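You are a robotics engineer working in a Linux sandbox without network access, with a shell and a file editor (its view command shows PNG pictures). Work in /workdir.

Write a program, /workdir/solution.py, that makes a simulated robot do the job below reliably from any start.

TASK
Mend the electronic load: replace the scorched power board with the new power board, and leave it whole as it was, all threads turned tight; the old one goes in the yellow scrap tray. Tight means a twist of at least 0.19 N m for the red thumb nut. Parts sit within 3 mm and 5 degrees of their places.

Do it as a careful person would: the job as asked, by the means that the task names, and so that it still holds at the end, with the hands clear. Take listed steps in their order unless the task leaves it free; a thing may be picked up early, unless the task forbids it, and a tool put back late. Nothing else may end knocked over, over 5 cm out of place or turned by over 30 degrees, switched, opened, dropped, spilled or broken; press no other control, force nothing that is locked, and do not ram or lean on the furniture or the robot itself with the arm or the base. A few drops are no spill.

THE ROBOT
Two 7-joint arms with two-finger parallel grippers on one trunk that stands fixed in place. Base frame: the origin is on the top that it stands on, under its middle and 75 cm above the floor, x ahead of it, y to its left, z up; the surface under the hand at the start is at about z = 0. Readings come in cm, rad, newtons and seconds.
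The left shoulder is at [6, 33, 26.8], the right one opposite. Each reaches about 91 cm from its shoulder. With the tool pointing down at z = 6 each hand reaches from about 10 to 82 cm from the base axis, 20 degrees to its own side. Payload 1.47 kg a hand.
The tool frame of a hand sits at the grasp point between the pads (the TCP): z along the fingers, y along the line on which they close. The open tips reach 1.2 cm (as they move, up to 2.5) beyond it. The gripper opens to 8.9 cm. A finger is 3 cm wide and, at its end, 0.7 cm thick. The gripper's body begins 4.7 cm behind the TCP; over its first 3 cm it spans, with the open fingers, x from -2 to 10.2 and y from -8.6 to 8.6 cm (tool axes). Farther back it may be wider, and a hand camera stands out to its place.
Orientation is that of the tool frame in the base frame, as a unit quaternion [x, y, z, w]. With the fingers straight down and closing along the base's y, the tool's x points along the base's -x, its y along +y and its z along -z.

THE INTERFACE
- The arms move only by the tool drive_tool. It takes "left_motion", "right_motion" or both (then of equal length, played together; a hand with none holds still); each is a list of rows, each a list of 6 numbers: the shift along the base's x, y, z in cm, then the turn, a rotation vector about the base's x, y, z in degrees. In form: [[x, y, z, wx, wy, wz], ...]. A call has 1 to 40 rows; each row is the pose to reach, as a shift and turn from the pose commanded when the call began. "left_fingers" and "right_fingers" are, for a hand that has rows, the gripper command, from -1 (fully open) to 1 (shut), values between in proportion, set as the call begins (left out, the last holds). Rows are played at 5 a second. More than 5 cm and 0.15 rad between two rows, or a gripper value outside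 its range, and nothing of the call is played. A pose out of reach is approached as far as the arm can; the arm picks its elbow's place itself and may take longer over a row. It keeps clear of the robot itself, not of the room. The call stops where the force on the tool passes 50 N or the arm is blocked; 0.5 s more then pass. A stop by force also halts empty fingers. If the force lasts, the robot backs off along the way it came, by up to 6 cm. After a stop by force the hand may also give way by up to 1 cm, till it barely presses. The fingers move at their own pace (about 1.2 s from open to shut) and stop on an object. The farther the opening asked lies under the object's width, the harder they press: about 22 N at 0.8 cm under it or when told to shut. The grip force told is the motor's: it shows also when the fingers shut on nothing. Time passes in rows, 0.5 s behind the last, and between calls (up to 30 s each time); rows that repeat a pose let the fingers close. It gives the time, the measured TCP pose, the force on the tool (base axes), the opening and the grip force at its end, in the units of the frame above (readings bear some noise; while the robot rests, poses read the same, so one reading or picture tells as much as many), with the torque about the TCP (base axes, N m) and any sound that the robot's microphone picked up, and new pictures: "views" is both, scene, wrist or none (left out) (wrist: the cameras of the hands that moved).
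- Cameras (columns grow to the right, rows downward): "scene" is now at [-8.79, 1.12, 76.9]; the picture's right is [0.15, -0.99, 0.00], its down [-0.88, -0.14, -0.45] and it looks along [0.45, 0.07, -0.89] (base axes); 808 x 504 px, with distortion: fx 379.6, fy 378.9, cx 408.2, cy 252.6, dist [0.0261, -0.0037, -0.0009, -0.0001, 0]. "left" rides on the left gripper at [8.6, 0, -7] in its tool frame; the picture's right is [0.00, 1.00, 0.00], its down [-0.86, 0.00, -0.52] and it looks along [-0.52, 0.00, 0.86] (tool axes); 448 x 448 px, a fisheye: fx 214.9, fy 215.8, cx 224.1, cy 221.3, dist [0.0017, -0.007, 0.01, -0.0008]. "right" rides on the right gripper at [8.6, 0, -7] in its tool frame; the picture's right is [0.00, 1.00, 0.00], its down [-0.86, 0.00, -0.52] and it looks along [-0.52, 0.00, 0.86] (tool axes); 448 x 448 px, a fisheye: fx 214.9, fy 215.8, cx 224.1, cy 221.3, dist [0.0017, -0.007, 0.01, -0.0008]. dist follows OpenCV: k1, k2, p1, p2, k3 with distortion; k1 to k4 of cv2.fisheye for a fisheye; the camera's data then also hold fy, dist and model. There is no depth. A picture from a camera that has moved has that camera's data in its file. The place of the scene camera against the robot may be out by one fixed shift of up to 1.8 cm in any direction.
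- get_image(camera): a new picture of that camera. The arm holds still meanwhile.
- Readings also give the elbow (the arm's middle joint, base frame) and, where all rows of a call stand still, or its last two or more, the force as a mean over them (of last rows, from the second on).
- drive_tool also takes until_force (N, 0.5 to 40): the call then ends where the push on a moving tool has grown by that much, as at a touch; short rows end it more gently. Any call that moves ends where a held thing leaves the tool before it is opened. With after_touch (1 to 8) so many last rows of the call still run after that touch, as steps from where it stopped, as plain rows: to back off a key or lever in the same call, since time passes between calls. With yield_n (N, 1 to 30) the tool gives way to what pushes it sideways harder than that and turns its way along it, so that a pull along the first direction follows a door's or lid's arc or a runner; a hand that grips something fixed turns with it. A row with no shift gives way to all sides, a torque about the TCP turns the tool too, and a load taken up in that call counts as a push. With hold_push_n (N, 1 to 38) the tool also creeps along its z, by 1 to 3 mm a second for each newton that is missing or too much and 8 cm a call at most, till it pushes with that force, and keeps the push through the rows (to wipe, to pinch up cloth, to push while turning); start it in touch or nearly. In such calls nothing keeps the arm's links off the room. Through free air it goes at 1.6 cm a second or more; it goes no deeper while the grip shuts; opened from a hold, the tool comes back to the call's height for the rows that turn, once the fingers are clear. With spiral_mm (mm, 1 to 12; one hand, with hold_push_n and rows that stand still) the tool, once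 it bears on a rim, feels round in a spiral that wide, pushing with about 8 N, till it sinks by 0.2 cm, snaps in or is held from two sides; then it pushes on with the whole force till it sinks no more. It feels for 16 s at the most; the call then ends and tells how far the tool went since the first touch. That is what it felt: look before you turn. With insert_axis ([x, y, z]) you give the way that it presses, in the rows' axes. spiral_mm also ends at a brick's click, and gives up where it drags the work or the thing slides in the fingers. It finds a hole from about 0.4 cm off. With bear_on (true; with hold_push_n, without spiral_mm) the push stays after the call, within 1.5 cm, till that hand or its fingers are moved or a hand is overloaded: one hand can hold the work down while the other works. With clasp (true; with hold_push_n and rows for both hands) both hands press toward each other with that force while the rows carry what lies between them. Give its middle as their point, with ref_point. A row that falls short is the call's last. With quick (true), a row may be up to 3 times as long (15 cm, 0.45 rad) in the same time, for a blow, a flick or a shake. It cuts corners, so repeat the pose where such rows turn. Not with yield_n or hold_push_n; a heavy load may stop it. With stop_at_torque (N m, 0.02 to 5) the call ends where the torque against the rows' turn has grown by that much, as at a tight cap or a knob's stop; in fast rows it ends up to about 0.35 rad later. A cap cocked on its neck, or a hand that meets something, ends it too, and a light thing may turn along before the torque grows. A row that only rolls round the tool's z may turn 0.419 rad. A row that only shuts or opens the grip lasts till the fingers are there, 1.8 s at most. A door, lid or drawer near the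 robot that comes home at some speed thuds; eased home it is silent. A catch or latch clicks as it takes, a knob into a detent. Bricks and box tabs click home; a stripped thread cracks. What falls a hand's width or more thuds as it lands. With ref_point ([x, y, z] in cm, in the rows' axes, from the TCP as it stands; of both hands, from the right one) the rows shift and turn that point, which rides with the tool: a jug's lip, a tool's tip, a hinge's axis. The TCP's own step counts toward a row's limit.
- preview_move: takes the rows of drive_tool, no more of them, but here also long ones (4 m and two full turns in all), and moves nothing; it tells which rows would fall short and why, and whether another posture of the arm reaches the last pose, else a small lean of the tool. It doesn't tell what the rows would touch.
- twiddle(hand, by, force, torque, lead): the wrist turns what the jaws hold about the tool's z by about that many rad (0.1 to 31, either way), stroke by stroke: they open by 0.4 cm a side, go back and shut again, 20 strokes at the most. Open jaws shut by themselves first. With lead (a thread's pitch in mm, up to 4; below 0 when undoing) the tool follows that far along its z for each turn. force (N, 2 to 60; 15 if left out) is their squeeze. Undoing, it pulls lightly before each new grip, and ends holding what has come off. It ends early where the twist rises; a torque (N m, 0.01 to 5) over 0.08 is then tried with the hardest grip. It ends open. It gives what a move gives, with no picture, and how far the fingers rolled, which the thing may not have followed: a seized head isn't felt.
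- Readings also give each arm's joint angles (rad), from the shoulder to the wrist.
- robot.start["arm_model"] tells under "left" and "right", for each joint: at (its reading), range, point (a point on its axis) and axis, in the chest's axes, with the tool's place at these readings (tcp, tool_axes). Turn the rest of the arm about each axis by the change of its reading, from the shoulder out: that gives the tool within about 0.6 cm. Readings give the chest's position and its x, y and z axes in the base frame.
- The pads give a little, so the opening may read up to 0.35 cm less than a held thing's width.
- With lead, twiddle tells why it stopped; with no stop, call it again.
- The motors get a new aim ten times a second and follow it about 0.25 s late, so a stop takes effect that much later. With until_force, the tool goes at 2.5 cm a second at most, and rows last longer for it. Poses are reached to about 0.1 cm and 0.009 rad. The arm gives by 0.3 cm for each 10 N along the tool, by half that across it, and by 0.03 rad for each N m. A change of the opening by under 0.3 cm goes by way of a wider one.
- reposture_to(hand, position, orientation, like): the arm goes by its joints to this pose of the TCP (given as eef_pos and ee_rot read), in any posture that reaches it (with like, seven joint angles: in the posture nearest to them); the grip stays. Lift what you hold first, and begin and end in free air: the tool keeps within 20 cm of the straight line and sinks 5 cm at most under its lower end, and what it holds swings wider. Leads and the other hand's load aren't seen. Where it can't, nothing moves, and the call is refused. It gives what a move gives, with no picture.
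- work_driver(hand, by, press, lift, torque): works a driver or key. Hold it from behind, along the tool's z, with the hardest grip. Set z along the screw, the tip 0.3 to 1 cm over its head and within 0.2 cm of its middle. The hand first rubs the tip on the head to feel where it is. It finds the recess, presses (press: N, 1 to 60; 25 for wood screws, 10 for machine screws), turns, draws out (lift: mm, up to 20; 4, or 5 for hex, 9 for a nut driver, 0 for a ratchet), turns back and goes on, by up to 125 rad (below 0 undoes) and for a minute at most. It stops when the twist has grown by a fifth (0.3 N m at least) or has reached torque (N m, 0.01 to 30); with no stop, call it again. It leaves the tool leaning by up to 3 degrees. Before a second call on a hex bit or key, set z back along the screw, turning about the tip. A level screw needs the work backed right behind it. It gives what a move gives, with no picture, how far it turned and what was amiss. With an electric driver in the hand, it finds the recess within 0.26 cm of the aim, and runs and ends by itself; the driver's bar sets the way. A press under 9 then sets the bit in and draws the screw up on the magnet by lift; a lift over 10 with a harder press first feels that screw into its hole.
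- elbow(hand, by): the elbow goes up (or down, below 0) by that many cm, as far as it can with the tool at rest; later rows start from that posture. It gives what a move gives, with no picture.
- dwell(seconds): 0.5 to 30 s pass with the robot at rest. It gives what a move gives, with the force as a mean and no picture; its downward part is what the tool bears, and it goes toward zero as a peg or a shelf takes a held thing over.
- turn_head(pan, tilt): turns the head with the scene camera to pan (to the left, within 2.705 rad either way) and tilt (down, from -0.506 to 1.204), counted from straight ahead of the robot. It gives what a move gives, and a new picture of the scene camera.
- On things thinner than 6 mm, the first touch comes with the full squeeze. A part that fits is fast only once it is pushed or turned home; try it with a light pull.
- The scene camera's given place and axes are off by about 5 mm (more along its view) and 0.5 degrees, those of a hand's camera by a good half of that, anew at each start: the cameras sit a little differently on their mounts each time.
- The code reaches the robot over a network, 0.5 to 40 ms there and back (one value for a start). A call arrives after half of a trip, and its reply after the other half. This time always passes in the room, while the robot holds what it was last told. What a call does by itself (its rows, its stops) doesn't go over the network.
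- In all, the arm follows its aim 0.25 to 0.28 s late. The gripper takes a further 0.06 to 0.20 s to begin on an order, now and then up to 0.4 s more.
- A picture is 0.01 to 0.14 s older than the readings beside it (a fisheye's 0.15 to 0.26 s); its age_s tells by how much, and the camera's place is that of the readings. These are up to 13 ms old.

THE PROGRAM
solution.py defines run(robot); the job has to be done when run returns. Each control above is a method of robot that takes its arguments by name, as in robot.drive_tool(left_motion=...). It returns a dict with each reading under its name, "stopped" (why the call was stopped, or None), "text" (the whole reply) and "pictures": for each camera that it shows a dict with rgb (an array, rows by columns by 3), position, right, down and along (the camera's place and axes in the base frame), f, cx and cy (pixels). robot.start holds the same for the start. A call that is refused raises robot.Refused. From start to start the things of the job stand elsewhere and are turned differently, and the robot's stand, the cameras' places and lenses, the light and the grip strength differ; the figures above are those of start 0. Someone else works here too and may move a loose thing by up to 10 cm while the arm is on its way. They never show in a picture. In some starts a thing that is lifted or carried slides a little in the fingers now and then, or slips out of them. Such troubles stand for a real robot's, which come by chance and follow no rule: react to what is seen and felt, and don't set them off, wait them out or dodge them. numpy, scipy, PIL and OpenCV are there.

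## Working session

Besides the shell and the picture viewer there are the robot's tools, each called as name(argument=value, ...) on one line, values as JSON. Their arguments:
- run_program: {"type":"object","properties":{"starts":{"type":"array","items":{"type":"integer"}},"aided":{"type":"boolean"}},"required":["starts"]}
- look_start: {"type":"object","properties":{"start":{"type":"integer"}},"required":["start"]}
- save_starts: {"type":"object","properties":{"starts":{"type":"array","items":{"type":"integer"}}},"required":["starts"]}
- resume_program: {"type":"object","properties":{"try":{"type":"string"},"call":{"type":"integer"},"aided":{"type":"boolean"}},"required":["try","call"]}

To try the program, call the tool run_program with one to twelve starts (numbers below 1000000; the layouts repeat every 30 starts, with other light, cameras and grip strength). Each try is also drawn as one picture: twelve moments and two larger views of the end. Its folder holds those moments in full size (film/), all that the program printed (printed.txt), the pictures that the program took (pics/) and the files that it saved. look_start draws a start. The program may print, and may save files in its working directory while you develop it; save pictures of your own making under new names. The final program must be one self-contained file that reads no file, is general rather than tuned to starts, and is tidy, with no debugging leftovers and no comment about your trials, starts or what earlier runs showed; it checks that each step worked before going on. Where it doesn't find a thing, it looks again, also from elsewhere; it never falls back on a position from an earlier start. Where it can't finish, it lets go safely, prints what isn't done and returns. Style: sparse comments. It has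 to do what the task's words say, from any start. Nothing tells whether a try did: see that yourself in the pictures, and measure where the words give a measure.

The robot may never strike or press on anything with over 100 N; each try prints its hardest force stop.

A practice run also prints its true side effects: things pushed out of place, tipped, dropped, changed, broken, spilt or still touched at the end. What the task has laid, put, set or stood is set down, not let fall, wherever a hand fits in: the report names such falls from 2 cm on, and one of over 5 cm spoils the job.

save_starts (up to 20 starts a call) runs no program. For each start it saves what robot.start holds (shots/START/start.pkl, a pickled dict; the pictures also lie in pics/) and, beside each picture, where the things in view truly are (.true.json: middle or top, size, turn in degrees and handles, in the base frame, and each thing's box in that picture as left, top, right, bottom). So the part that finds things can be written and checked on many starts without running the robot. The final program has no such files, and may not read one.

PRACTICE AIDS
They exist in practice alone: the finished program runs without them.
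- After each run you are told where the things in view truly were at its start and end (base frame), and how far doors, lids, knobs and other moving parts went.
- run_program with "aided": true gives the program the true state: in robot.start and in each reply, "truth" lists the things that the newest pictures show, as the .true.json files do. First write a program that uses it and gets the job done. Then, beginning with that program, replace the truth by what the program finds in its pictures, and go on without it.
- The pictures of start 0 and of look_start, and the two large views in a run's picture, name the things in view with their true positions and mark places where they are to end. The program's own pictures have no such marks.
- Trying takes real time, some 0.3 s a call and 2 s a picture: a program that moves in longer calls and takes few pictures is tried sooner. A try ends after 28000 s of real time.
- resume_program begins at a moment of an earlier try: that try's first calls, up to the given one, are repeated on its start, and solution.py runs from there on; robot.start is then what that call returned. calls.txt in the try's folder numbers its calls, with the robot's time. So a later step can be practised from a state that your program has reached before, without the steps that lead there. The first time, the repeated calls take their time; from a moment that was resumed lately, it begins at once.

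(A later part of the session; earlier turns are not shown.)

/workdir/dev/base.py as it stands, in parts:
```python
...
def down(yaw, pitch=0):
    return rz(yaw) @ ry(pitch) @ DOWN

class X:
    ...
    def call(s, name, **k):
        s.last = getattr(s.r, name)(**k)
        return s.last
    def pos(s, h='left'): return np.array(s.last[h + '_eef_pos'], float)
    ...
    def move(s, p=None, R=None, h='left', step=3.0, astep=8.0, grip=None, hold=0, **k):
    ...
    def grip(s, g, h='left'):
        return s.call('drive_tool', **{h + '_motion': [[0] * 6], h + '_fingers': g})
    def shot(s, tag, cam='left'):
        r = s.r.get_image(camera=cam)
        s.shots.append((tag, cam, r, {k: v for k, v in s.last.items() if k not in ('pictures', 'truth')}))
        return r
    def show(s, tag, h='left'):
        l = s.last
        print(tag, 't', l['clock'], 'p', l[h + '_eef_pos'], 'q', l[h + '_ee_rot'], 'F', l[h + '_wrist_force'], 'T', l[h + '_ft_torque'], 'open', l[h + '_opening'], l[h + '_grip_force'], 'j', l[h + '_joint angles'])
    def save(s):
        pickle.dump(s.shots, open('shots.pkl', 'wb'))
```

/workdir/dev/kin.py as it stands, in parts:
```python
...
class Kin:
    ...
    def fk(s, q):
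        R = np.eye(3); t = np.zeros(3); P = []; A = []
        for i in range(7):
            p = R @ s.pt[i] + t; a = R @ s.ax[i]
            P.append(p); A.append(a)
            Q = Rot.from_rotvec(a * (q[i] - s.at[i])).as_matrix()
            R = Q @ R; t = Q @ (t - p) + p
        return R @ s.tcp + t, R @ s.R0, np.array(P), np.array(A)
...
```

View /workdir/v/a.png

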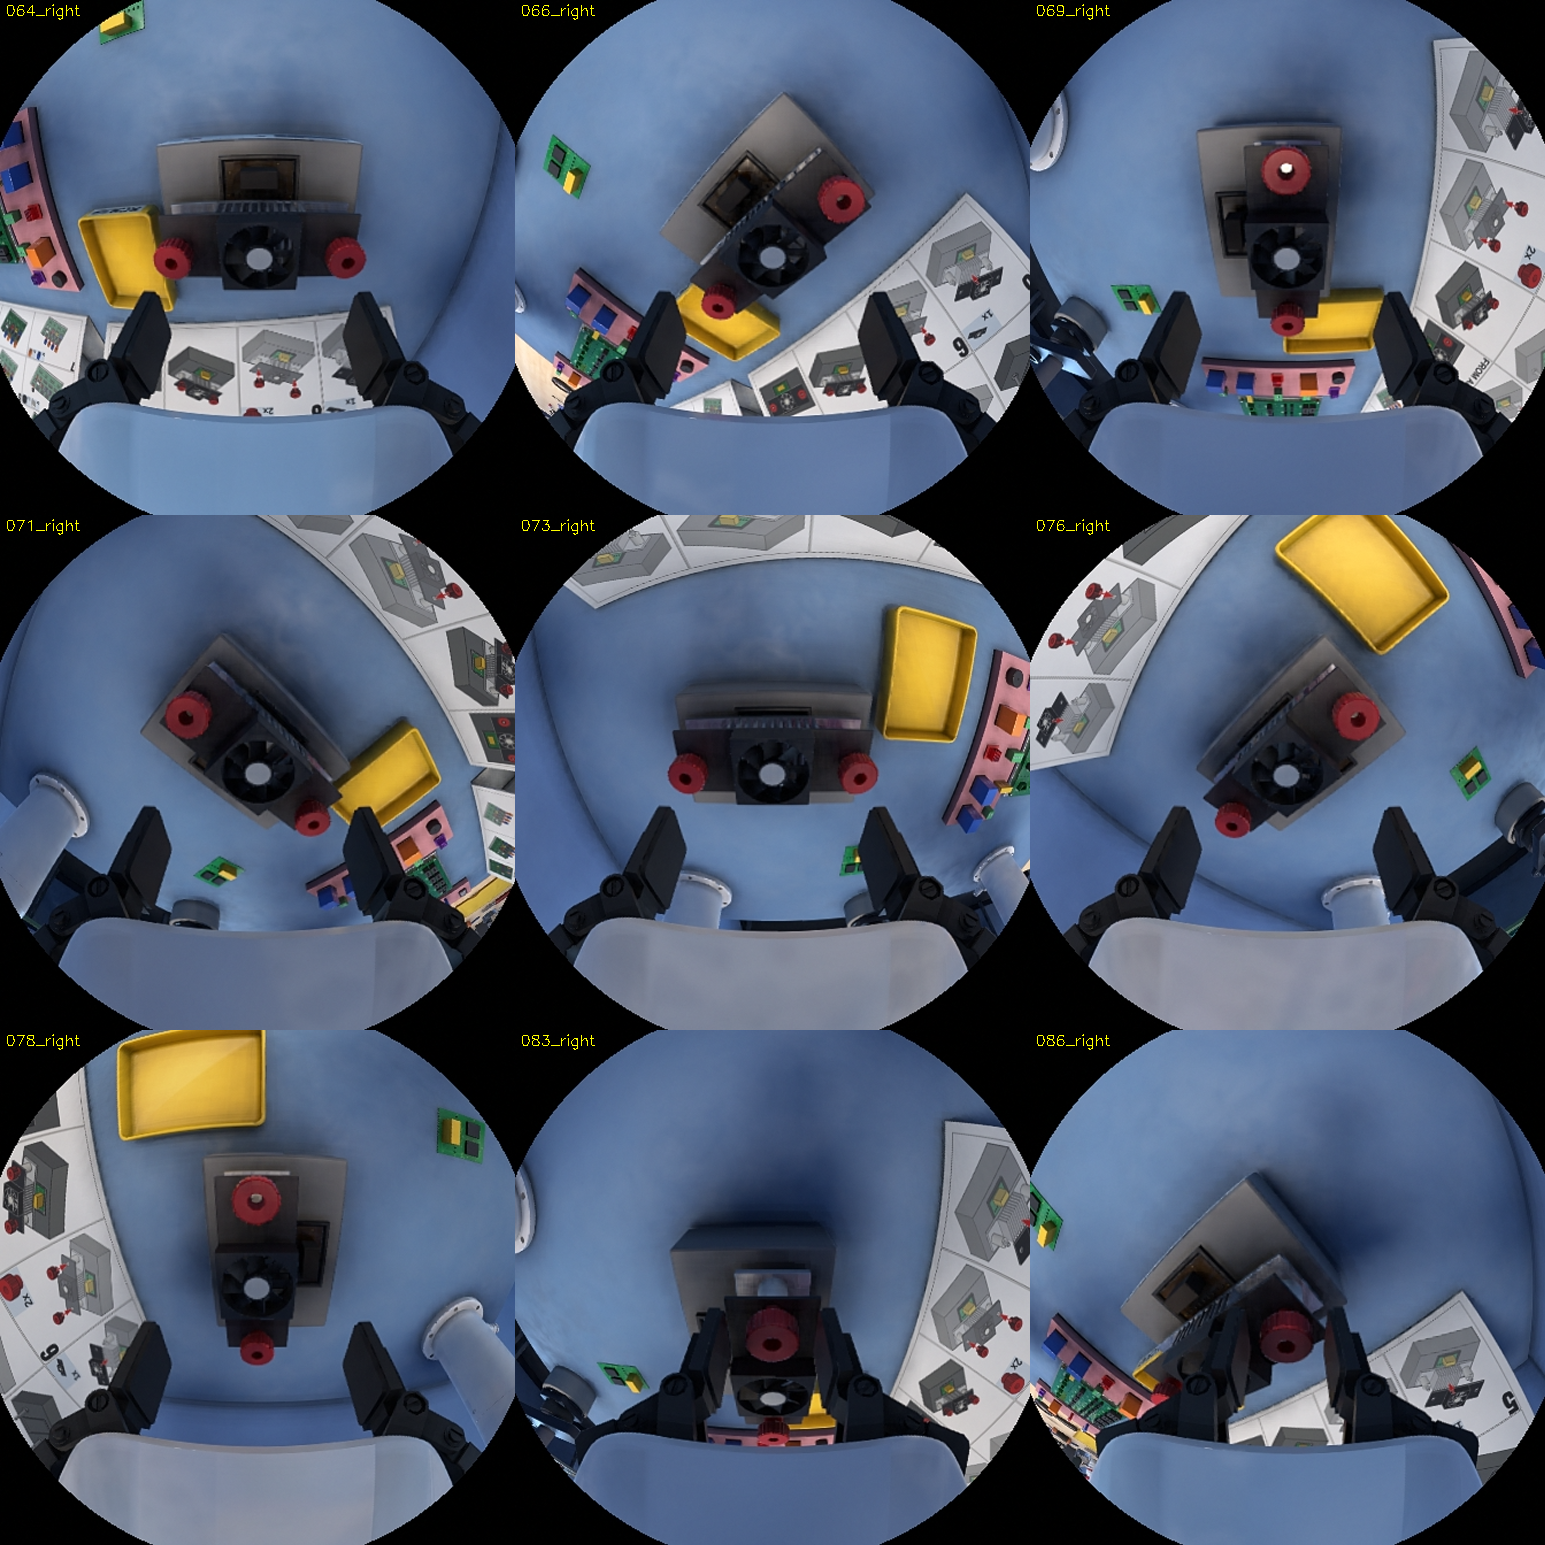

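View /workdir/v/b.png

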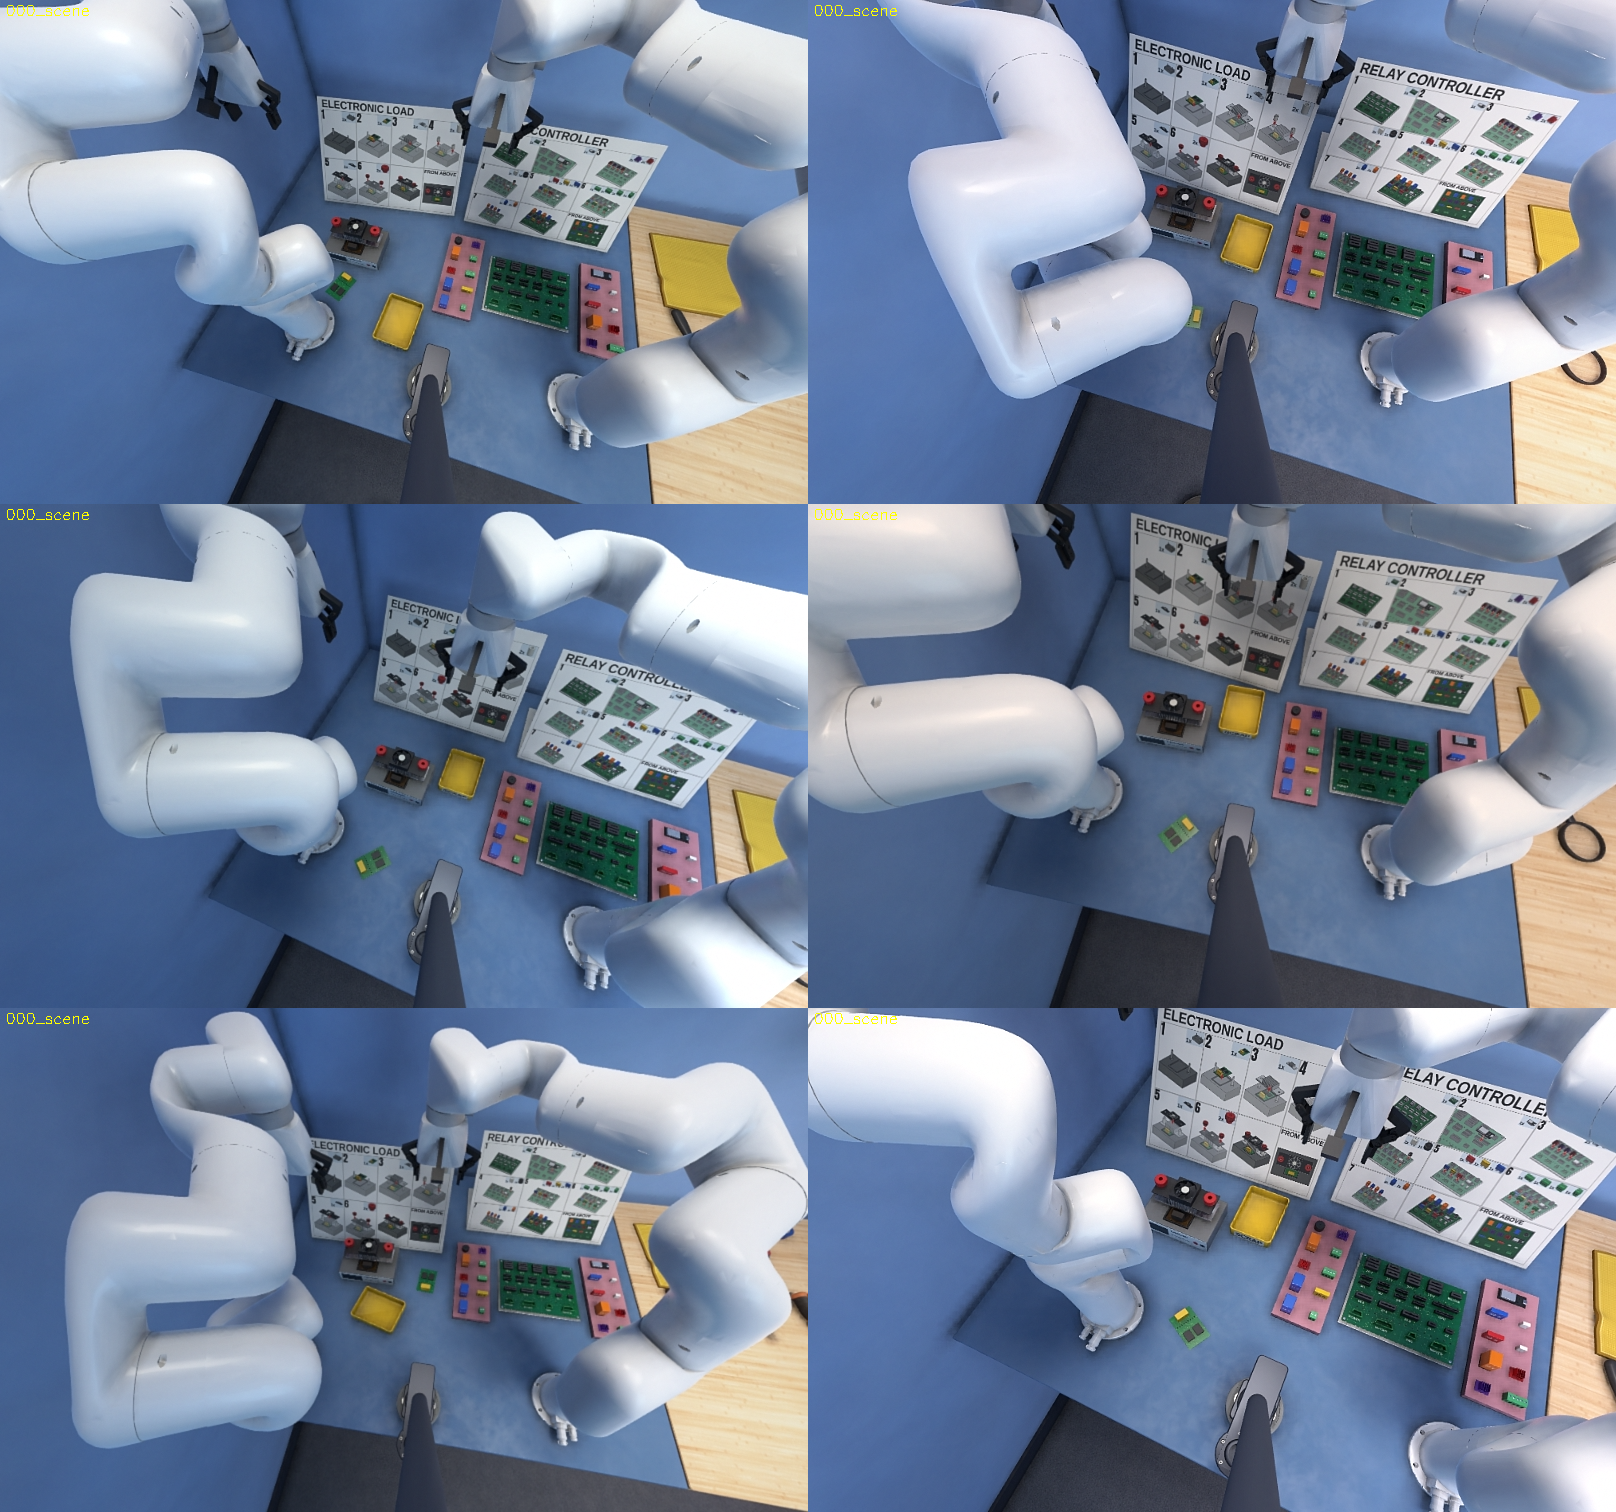

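```bash
cd /workdir/dev && sed -n '/^class Kin/,/^if __name__/p' kin.py | head -n -1 > kin_cls.py && cat > e3.py <<'E'
import time
np.set_printoptions(precision=3, suppress=True, linewidth=170)
def run(robot):
    x = X(robot); h = 'right'
    K = Kin(robot.start, 'left')
    q = np.array([1.57, 0, -1.57, 0.6, 0, 2.3, 2.7])
    p, R, _, _ = K.fk(q); print(p)
    try:
        r = x.call('reposture_to', hand='left', position=list(p), orientation=list(Rot.from_matrix(R).as_quat()), like=list(q)); x.show('parked')
    except robot.Refused as e: print('refused', e)
    x.shot('scene', 'scene')
    def prev(p, R, h='right'):
        d = np.array(p) - x.pos(h); w = Rot.from_matrix(R @ x.R(h).T).as_rotvec(degrees=True)
        r = robot.preview_move(**{h + '_motion': [list(map(float, np.r_[d[:2], 0, w])), list(map(float, np.r_[d, w]))]})
        print(p, r['text'][:170])
    x.move([24, 12, 16], down(-90), h)
    for p in ([3.3, 17, 3], [9, 17.2, 3], [18.3, 29.5, 3], [1.1, 12.2, 3], [16, 29.5, 3]):
        for yaw in (45, 0, -45, -90, -135, -180, -225, -260):
            print('yaw', yaw, end=' '); prev(p, down(yaw))
    x.move([37.4, 24.6, 16], down(-90), h)
    base = x.pos(h); cmd = np.zeros(3)
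    def rel(d, n=1, hold=0):
        nonlocal cmd
        rows = [[*map(float, np.array(d) * (i + 1) / n), 0, 0, 0] for i in range(n)]
        x.call('drive_tool', right_motion=rows + rows[-1:] * hold); cmd = cmd + d
        print(d, n, hold, 'err', x.pos(h) - base - cmd, x.last['right_ee_rot'], x.last['right_wrist_force'], x.last.get('right_mean force'))
    for i in range(4): rel([0, 0, 0], 1, 2)
    for d in ([.02, 0, 0], [.02, 0, 0], [.05, 0, 0], [.05, 0, 0], [0, .05, 0], [0, .05, 0], [-.1, 0, 0], [-.1, 0, 0], [0, 0, -.1], [0, 0, -.2], [0, 0, -.5], [0, 0, -.5], [0, 0, 1], [0, 0, -1], [0, 0, 1], [0, 0, -1], [0, -3, 0], [0, 3, 0], [0, -3, 0], [0, 3, 0]):
        rel(d, 1, 0)
    rel([0, 0, 0], 1, 5)
    def nut():
        r = x.shot('nut', h); t = [t for t in r['truth'] if 'nut' in t['name']]
        print('    ', [(a['centre'], a['yaw'], a['tilt']) for a in t])
    def go(p, R, **k):
        x.move(p, R, h, **k)
        for _ in range(3):
            if np.linalg.norm(x.pos(h) - p) < 0.04: break
            x.move(p, R, h)
    P = np.array([37.4, 24.6, 11.6])
    x.move(P + [0, 0, 3], down(-120), h, grip=-0.1)
    go(P, down(-120), step=1)
    def roll(deg, dz=0, **k):
        n = int(math.ceil(abs(deg) / 22))
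        rows = [[0, 0, dz * (i + 1) / n, 0, 0, deg * (i + 1) / n] for i in range(n)]
        r = x.call('drive_tool', right_motion=rows + rows[-1:] * 2, **k)
        if r['stopped']: print(r['stopped'])
    for s in range(16):
        x.grip(1, h); x.show('shut', h)
        roll(175, 0.05); x.show('turned', h); print('   mean', x.last.get('right_mean force'))
        x.call('drive_tool', right_motion=[[0, 0, .15, 0, 0, 0]] * 4); x.show('pull', h); f = x.last.get('right_mean force'); print('   mean', f)
        nut()
        if abs(f[2]) < 1: break
        x.call('drive_tool', right_motion=[[0, 0, -.15, 0, 0, 0]])
        x.grip(0.2, h)
        roll(-175)
        P[2] += 0.05
        go(P, down(-120))
    x.call('drive_tool', right_motion=[[0, 0, .1 * i, 0, 0, 0] for i in range(1, 6)], until_force=4); x.show('lift', h); nut()
    x.save()
E
cat base.py kin_cls.py e3.py > ../solution.py
```

```text
(no output)
```

run_program(starts=[0], aided=true)

```text
start 0: the program ran to its end; ended at 91 s after 121 calls; force stops 0; side effects: ld nut0 is still touched; picture: runs/006_start0/film.png
truly, at the start (base frame, cm): new power board middle [15.1, 5.9, 0.9], turned 93.0 degrees; heat sink middle [37.4, 19.0, 6.5], turned -90.0 degrees; cooling fan middle [37.4, 19.0, 9.0], turned -90.0 degrees; white spacer middle [37.4, 24.6, 6.9], turned -90.0 degrees; white spacer middle [37.4, 13.4, 6.9], turned -90.0 degrees; red thumb nut middle [37.4, 24.6, 9.4], turned -90.0 degrees; red thumb nut middle [37.4, 13.4, 9.4], turned -90.0 degrees; scorched power board middle [36.0, 19.0, 5.5], turned -90.0 degrees; scrap top [43.0, 4.0, 0.4], turned -90.0 degrees; orange cube relay middle [40.5, -8.9, 2.9], turned -90.0 degrees; round buzzer middle [45.5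, -8.9, 1.9], turned -90.0 degrees; purple driver module middle [45.5, -14.1, 2.1], turned -90.0 degrees; electronic load middle [36.0, 19.0, 4.6], turned -90.0 degrees; three-way terminal middle [40.5, -14.1, 2.1], turned -90.0 degrees; electronic load leaflet middle [62.6, 16.9, 13.3], turned -85.0 degrees; red driver module middle [35.5, -8.9, 2.1], turned -90.0 degrees
truly, at the end (base frame, cm): new power board middle [15.1, 5.9, 0.9], turned 93.0 degrees; heat sink middle [37.4, 19.0, 6.5], turned -90.0 degrees; cooling fan middle [37.4, 19.0, 9.0], turned -90.0 degrees; white spacer middle [37.4, 24.6, 6.9], turned -90.0 degrees; red thumb nut middle [37.4, 24.6, 9.7], turned 65.0 degrees; red thumb nut middle [37.4, 13.4, 9.4], turned -90.0 degrees; scorched power board middle [36.0, 19.0, 5.5], turned -90.0 degrees; scrap top [43.0, 4.0, 0.4], turned -90.0 degrees; electronic load middle [36.0, 19.0, 4.6], turned -90.0 degrees; yellow scrap tray middle [43.0, 4.0, 1.4], turned -90.0 degrees; electronic load leaflet middle [62.6, 16.9, 13.3], turned -85.0 degrees; orange cube relay middle [40.5, -8.9, 2.9], turned -90.0 degrees; red driver module middle [35.5, -8.9, 2.1], turned -90.0 degrees; blue cube relay middle [30.5, -8.9, 2.9], turned -90.0 degrees; round buzzer middle [45.5, -8.9, 1.9], turned -90.0 degrees; blue cube relay middle [25.5, -8.9, 2.9], turned -90.0 degrees
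an [3.32, 1.35, 0.14]
pull t 53.2 p [37.44, 24.64, 11.65] q [-0.463, 0.886, 0.0, 0.001] F [3.1, 0.8, -2.1] T [0.07, -0.01, -0.01] open 2.62 21.7 j [0.606, 0.899, 0.757, 1.248, -0.609, 1.22, -2.733]
   mean [2.7, 1.84, -2.45]
     [([37.4, 24.6, 9.5], -100.0, 0), ([37.4, 13.4, 9.4], -90.0, 0)]
shut t 61.0 p [37.4, 24.61, 11.69] q [0.866, 0.5, -0.001, -0.002] F [-0.4, -0.2, 0.4] T [0.0, 0.01, 0.01] open 2.55 21.5 j [0.916, 0.766, 0.232, 1.274, -0.173, 1.121, 0.112]
turned t 63.5 p [37.4, 24.58, 11.76] q [-0.463, 0.886, 0.001, -0.003] F [-1.8, -3.3, 3.2] T [0.0, 0.05, -0.01] open 2.52 21.2 j [0.604, 0.897, 0.757, 1.246, -0.602, 1.225, -2.738]
   mean [-2.41, -2.42, 1.87]
pull t 64.8 p [37.4, 24.58, 11.76] q [-0.462, 0.887, 0.002, -0.003] F [-2.3, -1.9, -1.2] T [0.11, 0.11, 0.06] open 2.52 22.2 j [0.602, 0.897, 0.757, 1.248, -0.599, 1.223, -2.737]
   mean [-2.52, -1.1, -1.24]
     [([37.4, 24.6, 9.6], 73.0, 0), ([37.4, 13.4, 9.4], -90.0, 0)]
shut t 74.0 p [37.37, 24.51, 11.7] q [0.866, 0.501, 0.001, -0.002] F [-1.3, 1.4, -0.1] T [0.01, 0.06, -0.02] open 2.52 22.0 j [0.916, 0.759, 0.23, 1.286, -0.171, 1.112, 0.112]
turned t 76.5 p [37.45, 24.65, 11.76] q [-0.465, 0.885, 0.001, 0.0] F [1.4, 3.3, 0.1] T [0.13, 0.13, -0.03] open 2.52 21.8 j [0.607, 0.897, 0.756, 1.244, -0.604, 1.223, -2.74]
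   mean [2.22, 5.1, 0.02]
pull t 77.9 p [37.45, 24.64, 11.76] q [-0.465, 0.885, 0.001, 0.0] F [3.2, 5.6, -2.1] T [0.17, 0.09, -0.04] open 2.52 22.0 j [0.607, 0.897, 0.756, 1.244, -0.604, 1.223, -2.74]
   mean [2.42, 5.41, -1.01]
     [([37.4, 24.6, 9.7], -111.0, 0), ([37.4, 13.4, 9.4], -90.0, 0)]
shut t 85.3 p [37.42, 24.65, 11.8] q [0.866, 0.5, 0.0, 0.002] F [-0.8, 1.4, 1.0] T [0.01, 0.02, -0.01] open 2.58 22.1 j [0.925, 0.771, 0.225, 1.26, -0.176, 1.134, 0.117]
turned t 87.9 p [37.39, 24.54, 11.87] q [-0.464, 0.886, 0.001, -0.002] F [-2.5, -3.7, 1.3] T [-0.1, -0.07, -0.06] open 2.58 21.8 j [0.606, 0.894, 0.754, 1.246, -0.6, 1.227, -2.74]
   mean [-2.47, -3.63, 1.41]
pull t 89.2 p [37.39, 24.55, 11.88] q [-0.464, 0.886, 0.0, -0.003] F [-2.8, -5.1, 0.5] T [-0.16, -0.04, 0.02] open 2.58 21.7 j [0.609, 0.895, 0.754, 1.243, -0.599, 1.23, -2.74]
   mean [-2.24, -5.01, 0.44]
     [([37.4, 24.6, 9.7], 65.0, 0), ([37.4, 13.4, 9.4], -90.0, 0)]
lift t 90.5 p [37.39, 24.55, 11.88] q [-0.464, 0.886, 0.0, -0.003] F [-2.1, -4.2, 0.6] T [-0.05, 0.07, -0.03] open 2.58 22.1 j [0.609, 0.897, 0.752, 1.241, -0.597, 1.232, -2.742]
     [([37.4, 24.6, 9.7], 65.0, 0), ([37.4, 13.4, 9.4], -90.0, 0)]
```

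```bash
cd /workdir; cat $(ls -d runs/* | tail -1)/printed.txt | sed 's/ j \[.*//; s/right hand would fall short: //' | cut -c1-190 | head -150
```

```text
[37.476 33.016 66.599]
parked t 3.3 p [37.45, 33.04, 66.67] q [0.215, 0.969, 0.026, 0.117] F [-0.3, 0.4, -0.5] T [0.0, -0.02, 0.02] open 8.86 0.1
yaw 45 [3.3, 17, 3] every row is in reach
yaw 0 [3.3, 17, 3] every row is in reach
yaw -45 [3.3, 17, 3] row 1 (row 1: the arm would meet the other arm; short by 5.7 cm and 0.209 rad; another posture of the arm reaches the last pose)
yaw -90 [3.3, 17, 3] row 1, 2 (row 1: the arm would meet the other arm; short by 4.1 cm and 0.0 rad; no clear posture reaches the last pose from here; it does wit
yaw -135 [3.3, 17, 3] every row is in reach
yaw -180 [3.3, 17, 3] every row is in reach
yaw -225 [3.3, 17, 3] every row is in reach
yaw -260 [3.3, 17, 3] every row is in reach
yaw 45 [9, 17.2, 3] every row is in reach
yaw 0 [9, 17.2, 3] every row is in reach
yaw -45 [9, 17.2, 3] row 1 (row 1: the arm would meet the other arm; short by 1.8 cm and 0.087 rad; another posture of the arm reaches the last pose)
yaw -90 [9, 17.2, 3] row 1, 2 (row 1: the arm would meet the other arm; short by 1.9 cm and 0.0 rad; no clear posture reaches the last pose from here; it does wit
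yaw -135 [9, 17.2, 3] every row is in reach
yaw -180 [9, 17.2, 3] every row is in reach
yaw -225 [9, 17.2, 3] every row is in reach
yaw -260 [9, 17.2, 3] every row is in reach
yaw 45 [18.3, 29.5, 3] row 1, 2 (row 1: the arm would meet the other arm; short by 0.3 cm and 0.035 rad; no clear posture reaches the last pose from here)
yaw 0 [18.3, 29.5, 3] row 1, 2 (row 1: the arm would meet the other arm; short by 7.4 cm and 0.646 rad; no clear posture reaches the last pose from here; it does w
yaw -45 [18.3, 29.5, 3] row 1, 2 (row 1: the arm would meet the other arm; short by 5.2 cm and 0.209 rad; no clear posture reaches the last pose from here; it does w
yaw -90 [18.3, 29.5, 3] row 1, 2 (row 1: the arm would meet the other arm; short by 1.9 cm and 0.0 rad; no clear posture reaches the last pose from here)
yaw -135 [18.3, 29.5, 3] row 1, 2 (row 1: the arm would meet the other arm; short by 2.7 cm and 0.122 rad; no clear posture reaches the last pose from here)
yaw -180 [18.3, 29.5, 3] row 1, 2 (row 1: the arm would meet the other arm; short by 1.2 cm and 0.105 rad; no clear posture reaches the last pose from here; it does w
yaw -225 [18.3, 29.5, 3] row 1, 2 (row 1: the arm would meet the other arm; short by 1.6 cm and 0.192 rad; no clear posture reaches the last pose from here; it does w
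yaw -260 [18.3, 29.5, 3] row 1, 2 (row 1: the arm would meet the other arm; short by 0.4 cm and 0.07 rad; no clear posture reaches the last pose from here)
yaw 45 [1.1, 12.2, 3] every row is in reach
yaw 0 [1.1, 12.2, 3] every row is in reach
yaw -45 [1.1, 12.2, 3] every row is in reach
yaw -90 [1.1, 12.2, 3] every row is in reach
yaw -135 [1.1, 12.2, 3] every row is in reach
yaw -180 [1.1, 12.2, 3] every row is in reach
yaw -225 [1.1, 12.2, 3] every row is in reach
yaw -260 [1.1, 12.2, 3] row 2 (row 2: the arm would meet the robot's body; short by 0.8 cm and 0.0 rad; no clear posture reaches the last pose from here; it does wit
yaw 45 [16, 29.5, 3] row 1, 2 (row 1: the arm would meet the other arm; short by 3.0 cm and 0.367 rad; no clear posture reaches the last pose from here)
yaw 0 [16, 29.5, 3] row 1, 2 (row 1: the arm would meet the other arm; short by 8.9 cm and 0.733 rad; no clear posture reaches the last pose from here)
yaw -45 [16, 29.5, 3] row 1, 2 (row 1: the arm would meet the other arm; short by 7.7 cm and 0.314 rad; no clear posture reaches the last pose from here)
yaw -90 [16, 29.5, 3] row 1, 2 (row 1: the arm would meet the other arm; short by 3.5 cm and 0.0 rad; no clear posture reaches the last pose from here)
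yaw -135 [16, 29.5, 3] row 1, 2 (row 1: the arm would meet the other arm; short by 5.3 cm and 0.227 rad; no clear posture reaches the last pose from here)
yaw -180 [16, 29.5, 3] row 1, 2 (row 1: the arm would meet the other arm; short by 2.6 cm and 0.209 rad; no clear posture reaches the last pose from here; it does w
yaw -225 [16, 29.5, 3] row 1, 2 (row 1: the arm would meet the other arm; short by 4.0 cm and 0.489 rad; no clear posture reaches the last pose from here; it does w
yaw -260 [16, 29.5, 3] row 1, 2 (row 1: the arm would meet the other arm; short by 3.9 cm and 0.611 rad; no clear posture reaches the last pose from here)
[0, 0, 0] 1 2 err [-0.04 -0.04 -0.04] [0.708, 0.706, 0.003, -0.001] [-0.7, -0.7, 0.3] [-0.09, -0.14, -0.14]
[0, 0, 0] 1 2 err [-0.04 -0.04 -0.05] [0.708, 0.706, 0.003, -0.001] [-0.2, -0.7, 0.0] [-0.1, -0.16, -0.31]
[0, 0, 0] 1 2 err [-0.04 -0.04 -0.05] [0.708, 0.706, 0.003, -0.001] [0.1, -0.4, -0.8] [0.08, 0.08, 0.25]
[0, 0, 0] 1 2 err [-0.04 -0.04 -0.05] [0.708, 0.706, 0.003, -0.001] [0.6, 0.8, -1.4] [-0.28, 0.03, -0.1]
[0.02, 0, 0] 1 0 err [-0.06 -0.04 -0.05] [0.708, 0.706, 0.003, -0.001] [0.0, 0.3, 0.0] None
[0.02, 0, 0] 1 0 err [-0.08 -0.04  0.05] [0.708, 0.706, 0.003, -0.001] [-0.1, 0.3, 0.1] None
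[0.05, 0, 0] 1 0 err [-0.04 -0.01  0.06] [0.708, 0.706, 0.003, -0.001] [-0.2, -0.9, 0.0] None
[0.05, 0, 0] 1 0 err [-0.09 -0.01  0.05] [0.708, 0.706, 0.003, -0.001] [0.0, 0.4, 0.7] None
[0, 0.05, 0] 1 0 err [-0.09 -0.   -0.08] [0.708, 0.706, 0.002, -0.001] [0.3, -0.2, 0.0] None
[0, 0.05, 0] 1 0 err [-0.09 -0.04 -0.05] [0.708, 0.706, 0.003, -0.001] [-0.2, 0.0, -0.1] None
[-0.1, 0, 0] 1 0 err [-0.11 -0.04 -0.05] [0.708, 0.706, 0.003, -0.001] [0.4, 0.2, 0.4] None
[-0.1, 0, 0] 1 0 err [-0.1  -0.04 -0.03] [0.708, 0.706, 0.003, -0.001] [-0.3, 0.9, -0.6] None
[0, 0, -0.1] 1 0 err [-0.09 -0.04  0.07] [0.708, 0.706, 0.003, -0.001] [0.4, 0.6, -0.7] None
[0, 0, -0.2] 1 0 err [-0.1  -0.05  0.04] [0.708, 0.706, 0.002, -0.001] [-0.6, -1.0, 0.6] None
[0, 0, -0.5] 1 0 err [-0.11 -0.06  0.03] [0.708, 0.706, 0.002, -0.001] [0.1, 0.1, -0.1] None
[0, 0, -0.5] 1 0 err [-0.12 -0.04  0.01] [0.708, 0.706, 0.002, -0.001] [0.5, 0.3, 0.5] None
[0, 0, 1] 1 0 err [-0.15 -0.03 -0.05] [0.708, 0.706, 0.003, -0.001] [0.3, 0.0, 0.1] None
[0, 0, -1] 1 0 err [-0.08 -0.09  0.02] [0.708, 0.706, 0.003, -0.001] [-0.2, 1.1, -0.1] None
[0, 0, 1] 1 0 err [-0.14 -0.04  0.02] [0.708, 0.706, 0.002, -0.001] [-0.4, 0.0, 0.2] None
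[0, 0, -1] 1 0 err [-0.18 -0.1   0.17] [0.708, 0.706, 0.003, -0.001] [0.4, -0.7, 0.6] None
[0, -3, 0] 1 0 err [-0.17 -0.28  0.26] [0.708, 0.706, 0.003, -0.001] [0.3, 0.1, 0.1] None
[0, 3, 0] 1 0 err [-0.2  -0.23  0.08] [0.708, 0.706, 0.002, -0.001] [-0.7, 0.7, -0.5] None
[0, -3, 0] 1 0 err [-0.27 -0.19  0.12] [0.708, 0.706, 0.003, -0.001] [0.0, -0.3, -0.4] None
[0, 3, 0] 1 0 err [-0.26 -0.09  0.15] [0.708, 0.706, 0.002, -0.001] [-0.6, -0.4, 0.3] None
[0, 0, 0] 1 5 err [-0.24 -0.12  0.18] [0.708, 0.706, 0.002, -0.001] [-0.1, -0.2, 0.4] [0.14, 0.01, 0.03]
shut t 37.0 p [37.43, 24.64, 11.64] q [0.866, 0.5, -0.001, -0.002] F [-0.4, 0.6, 0.2] T [0.08, 0.04, 0.02] open 2.62 21.9
turned t 39.5 p [37.37, 24.57, 11.71] q [-0.465, 0.885, -0.004, -0.002] F [-2.7, 0.2, -0.1] T [-0.08, -0.02, -0.04] open 2.62 21.7
   mean [-2.66, -0.76, 0.17]
pull t 40.8 p [37.37, 24.58, 11.71] q [-0.465, 0.885, -0.004, -0.002] F [-1.8, 2.4, -2.5] T [0.01, -0.07, 0.07] open 2.62 21.7
   mean [-2.13, 1.38, -2.92]
     [([37.4, 24.6, 9.5], 85.0, 0), ([37.4, 13.4, 9.4], -90.0, 0)]
shut t 49.3 p [37.37, 24.52, 11.6] q [0.866, 0.501, 0.003, -0.001] F [-0.2, 0.4, -0.1] T [-0.02, -0.02, 0.04] open 2.62 22.0
turned t 51.9 p [37.44, 24.64, 11.65] q [-0.463, 0.886, 0.0, 0.001] F [3.9, -0.6, 0.6] T [0.03, -0.02, -0.05] open 2.62 21.3
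   mean [3.32, 1.35, 0.14]
pull t 53.2 p [37.44, 24.64, 11.65] q [-0.463, 0.886, 0.0, 0.001] F [3.1, 0.8, -2.1] T [0.07, -0.01, -0.01] open 2.62 21.7
   mean [2.7, 1.84, -2.45]
     [([37.4, 24.6, 9.5], -100.0, 0), ([37.4, 13.4, 9.4], -90.0, 0)]
shut t 61.0 p [37.4, 24.61, 11.69] q [0.866, 0.5, -0.001, -0.002] F [-0.4, -0.2, 0.4] T [0.0, 0.01, 0.01] open 2.55 21.5
turned t 63.5 p [37.4, 24.58, 11.76] q [-0.463, 0.886, 0.001, -0.003] F [-1.8, -3.3, 3.2] T [0.0, 0.05, -0.01] open 2.52 21.2
   mean [-2.41, -2.42, 1.87]
pull t 64.8 p [37.4, 24.58, 11.76] q [-0.462, 0.887, 0.002, -0.003] F [-2.3, -1.9, -1.2] T [0.11, 0.11, 0.06] open 2.52 22.2
   mean [-2.52, -1.1, -1.24]
     [([37.4, 24.6, 9.6], 73.0, 0), ([37.4, 13.4, 9.4], -90.0, 0)]
shut t 74.0 p [37.37, 24.51, 11.7] q [0.866, 0.501, 0.001, -0.002] F [-1.3, 1.4, -0.1] T [0.01, 0.06, -0.02] open 2.52 22.0
turned t 76.5 p [37.45, 24.65, 11.76] q [-0.465, 0.885, 0.001, 0.0] F [1.4, 3.3, 0.1] T [0.13, 0.13, -0.03] open 2.52 21.8
   mean [2.22, 5.1, 0.02]
pull t 77.9 p [37.45, 24.64, 11.76] q [-0.465, 0.885, 0.001, 0.0] F [3.2, 5.6, -2.1] T [0.17, 0.09, -0.04] open 2.52 22.0
   mean [2.42, 5.41, -1.01]
     [([37.4, 24.6, 9.7], -111.0, 0), ([37.4, 13.4, 9.4], -90.0, 0)]
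shut t 85.3 p [37.42, 24.65, 11.8] q [0.866, 0.5, 0.0, 0.002] F [-0.8, 1.4, 1.0] T [0.01, 0.02, -0.01] open 2.58 22.1
turned t 87.9 p [37.39, 24.54, 11.87] q [-0.464, 0.886, 0.001, -0.002] F [-2.5, -3.7, 1.3] T [-0.1, -0.07, -0.06] open 2.58 21.8
   mean [-2.47, -3.63, 1.41]
pull t 89.2 p [37.39, 24.55, 11.88] q [-0.464, 0.886, 0.0, -0.003] F [-2.8, -5.1, 0.5] T [-0.16, -0.04, 0.02] open 2.58 21.7
   mean [-2.24, -5.01, 0.44]
     [([37.4, 24.6, 9.7], 65.0, 0), ([37.4, 13.4, 9.4], -90.0, 0)]
lift t 90.5 p [37.39, 24.55, 11.88] q [-0.464, 0.886, 0.0, -0.003] F [-2.1, -4.2, 0.6] T [-0.05, 0.07, -0.03] open 2.58 22.1
     [([37.4, 24.6, 9.7], 65.0, 0), ([37.4, 13.4, 9.4], -90.0, 0)]
```

```bash
cd /workdir/dev && cat > e4.py <<'E'
import time
np.set_printoptions(precision=3, suppress=True, linewidth=170)
def run(robot):
    x = X(robot); h = 'right'
    try: job(robot, x, h)
    finally: x.save()
def job(robot, x, h):
    K = Kin(robot.start, 'left')
    q = np.array([1.57, 0, -1.57, 0.6, 0, 2.3, 2.7])
    p, R, _, _ = K.fk(q)
    x.call('reposture_to', hand='left', position=list(p), orientation=list(Rot.from_matrix(R).as_quat()), like=list(q))
    T0 = [t for t in robot.start['truth'] if t['name'] == 'new power board'][0]
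    def S(tag):
        l = x.last
        print(tag, 't', l['clock'], 'p', l[h + '_eef_pos'], 'F', l.get(h + '_mean force', l[h + '_wrist_force']), 'T', l[h + '_ft_torque'], 'open', l[h + '_opening'], l[h + '_grip_force'], [(k, v) for k, v in l.items() if 'sound' in k or 'hear' in k])
    def look(tag, name):
        r = x.shot(tag, h); t = [t for t in r['truth'] if name in t['name']]
        print('    ', tag, [(a.get('centre'), a['yaw'], a.get('tilt')) for a in t]); return t
    def go(p, R, **k):
        x.move(p, R, h, **k)
        for _ in range(3):
            if np.linalg.norm(x.pos(h) - p) < 0.05: break
            x.move(p, R, h)
    def opening(w): return 1 - w / 4.44
    def roll(deg, dz=0, **k):
        n = int(math.ceil(abs(deg) / 22))
        rows = [[0, 0, dz * (i + 1) / n, 0, 0, deg * (i + 1) / n] for i in range(n)]
        return x.call('drive_tool', right_motion=rows, **k)
    def probe(dz, f, step=0.15):
        n = min(40, int(math.ceil(abs(dz) / step)))
        return x.call('drive_tool', right_motion=[[0, 0, dz * (i + 1) / n, 0, 0, 0] for i in range(n)], until_force=f)
    def over(p, yaw, z=16, grip=None):
        c = x.pos(h)
        if c[2] < z - 0.5: x.move([c[0], c[1], z], None, h)
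        x.move([p[0], p[1], z], down(yaw), h, grip=grip, hold=2)
    def unscrew(P):
        P = np.array(P, float)
        over(P, -120, 15, opening(4)); look('pre nut', 'nut')
        go(P, down(-120), step=1)
        for s in range(20):
            x.grip(1, h)
            roll(175, 0.06)
            r = probe(0.45, 4); S('stroke %d %s' % (s, bool(r['stopped'])))
            if not r['stopped']: break
            P[2] += 0.06
            x.grip(opening(3.6), h); roll(-175); go(P, down(-120))
        look('free', 'nut')
        x.move([P[0], P[1], 14], down(0), h, hold=2); look('held nut', 'nut')
    def setdown(p, yaw, z, name, w):
        over(p, yaw); x.move([p[0], p[1], z + 0.8], down(yaw), h, hold=2); look('carried ' + name, name)
        probe(-1.5, 3); S('set ' + name)
        x.grip(opening(w), h); x.move([p[0], p[1], z + 4], None, h, hold=2); look('laid ' + name, name)
    def pick(p, yaw, w, name, up):
        over(p, yaw, 16, opening(w))
        x.move([p[0], p[1], p[2] + 4], down(yaw), h, hold=2); look('pre ' + name, name)
        go(np.array(p, float), down(yaw), step=1); x.grip(1, h); S('grip ' + name); look('grip ' + name, name)
        x.move([p[0], p[1], up], None, h, step=0.5, hold=3, until_force=12); S('lift ' + name); look('lift ' + name, name)
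    def fit(p, yaw, name, w, above):
        over(p, yaw, 16); go(np.array([p[0], p[1], above]), down(yaw), hold=2); look('above ' + name, name)
        probe(p[2] - above - 0.4, 5, 0.2); S('fit ' + name); look('fit ' + name, name)
        x.grip(opening(w), h); x.move([p[0], p[1], 14], None, h, hold=2); look('fitted ' + name, name)
    for yaw in (0, -90, -180):
        over([37.4, 19], yaw, 16); look('cal', 'fan')
    x.move([30, -12, 30], down(0), h); x.shot('scene', 'scene')
    N = [[33, 7], [33, 2]]; SP = [[33, -2.5], [28, -2.5]]; FAN = [25.5, 22]; SINK = [26, 7]
    for k, y in enumerate((24.6, 13.4)):
        unscrew([37.4, y, 11.6]); setdown(N[k], 0, 3.2, 'nut', 4)
    pick([37.4, 19, 10.95], 0, 6.6, 'fan', 13.5); setdown(FAN, 0, 2.85, 'fan', 6.6)
    for k, y in enumerate((24.6, 13.4)):
        pick([37.4, y, 9.1], -90, 3.5, 'spacer', 13.5); setdown(SP[k], 0, 3.4, 'spacer', 3.5)
    pick([37.4, 19, 8.1], 0, 7.6, 'sink', 13); setdown(SINK, 0, 2.9, 'sink', 7.6)
    for yaw in (-180, -90, 0):
        over([36, 19], yaw, 13); look('bare', 'scorched')
    pick([33.5, 19, 7.75], 0, 4, 'scorched', 11); setdown([40.5, 4], 0, 3.5, 'scorched', 4)
    for yaw in (-180, -90, 0):
        over([36, 19], yaw, 13); look('empty', 'load')
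    a = T0['yaw'] - 90
    c = np.array(T0['centre'][:2]) + 2.5 * np.array([math.cos(math.radians(a)), math.sin(math.radians(a))])
    yaw = (a + 180 + 290) % 360 - 290
    for yy in (0, yaw / 2): over(c, yy, 14); look('new', 'new')
    pick([*c, 3.15], yaw, 4, 'new', 6); over([26, 19], yaw / 2); fit([33.5, 19, 7.75], 0, 'new', 4, 9)
    pick([*SINK, 2.9], 0, 7.6, 'sink', 6); fit([37.4, 19, 8.1], 0, 'sink', 7.6, 12.6)
    for k, y in enumerate((24.6, 13.4)):
        pick([*SP[k], 3.4], 0, 3.5, 'spacer', 6); fit([37.4, y, 9.1], -90, 'spacer', 3.5, 13.1)
    pick([*FAN, 2.85], 0, 6.6, 'fan', 6); fit([37.4, 19, 10.95], 0, 'fan', 6.6, 12.6)
    for k, y in enumerate((24.6, 13.4)):
        pick([*N[k], 3.2], 0, 4, 'nut', 6)
        P = np.array([37.4, y, 13.0])
        over(P, 55); go(P, down(55), hold=2); look('above nut', 'nut')
        probe(-1.2, 4); S('touch'); look('touch nut', 'nut')
        for s in range(20):
            r = roll(-175, -0.08, stop_at_torque=0.15); S('in %d %s' % (s, r['stopped']))
            if s < 3 or r['stopped']: look('in', 'nut')
            if r['stopped']: break
            z = x.pos(h)[2]
            if s < 3:
                r = probe(0.45, 3); print('pull', r['stopped'])
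            x.grip(opening(3.6), h); roll(175); go(np.array([37.4, y, z]), down(55)); x.grip(1, h)
        for i in range(8):
            x.call('drive_tool', right_motion=[[0, 0, 0, 0, 0, -2]] * 3); S('tighten')
            if abs(x.last['right_ft_torque'][2]) > 0.28: break
        look('tight', 'nut')
        x.grip(opening(4), h); x.move([37.4, y, 16], None, h)
    look('end', 'load')
E
cat base.py kin_cls.py e4.py > ../solution.py
```

```text
(no output)
```

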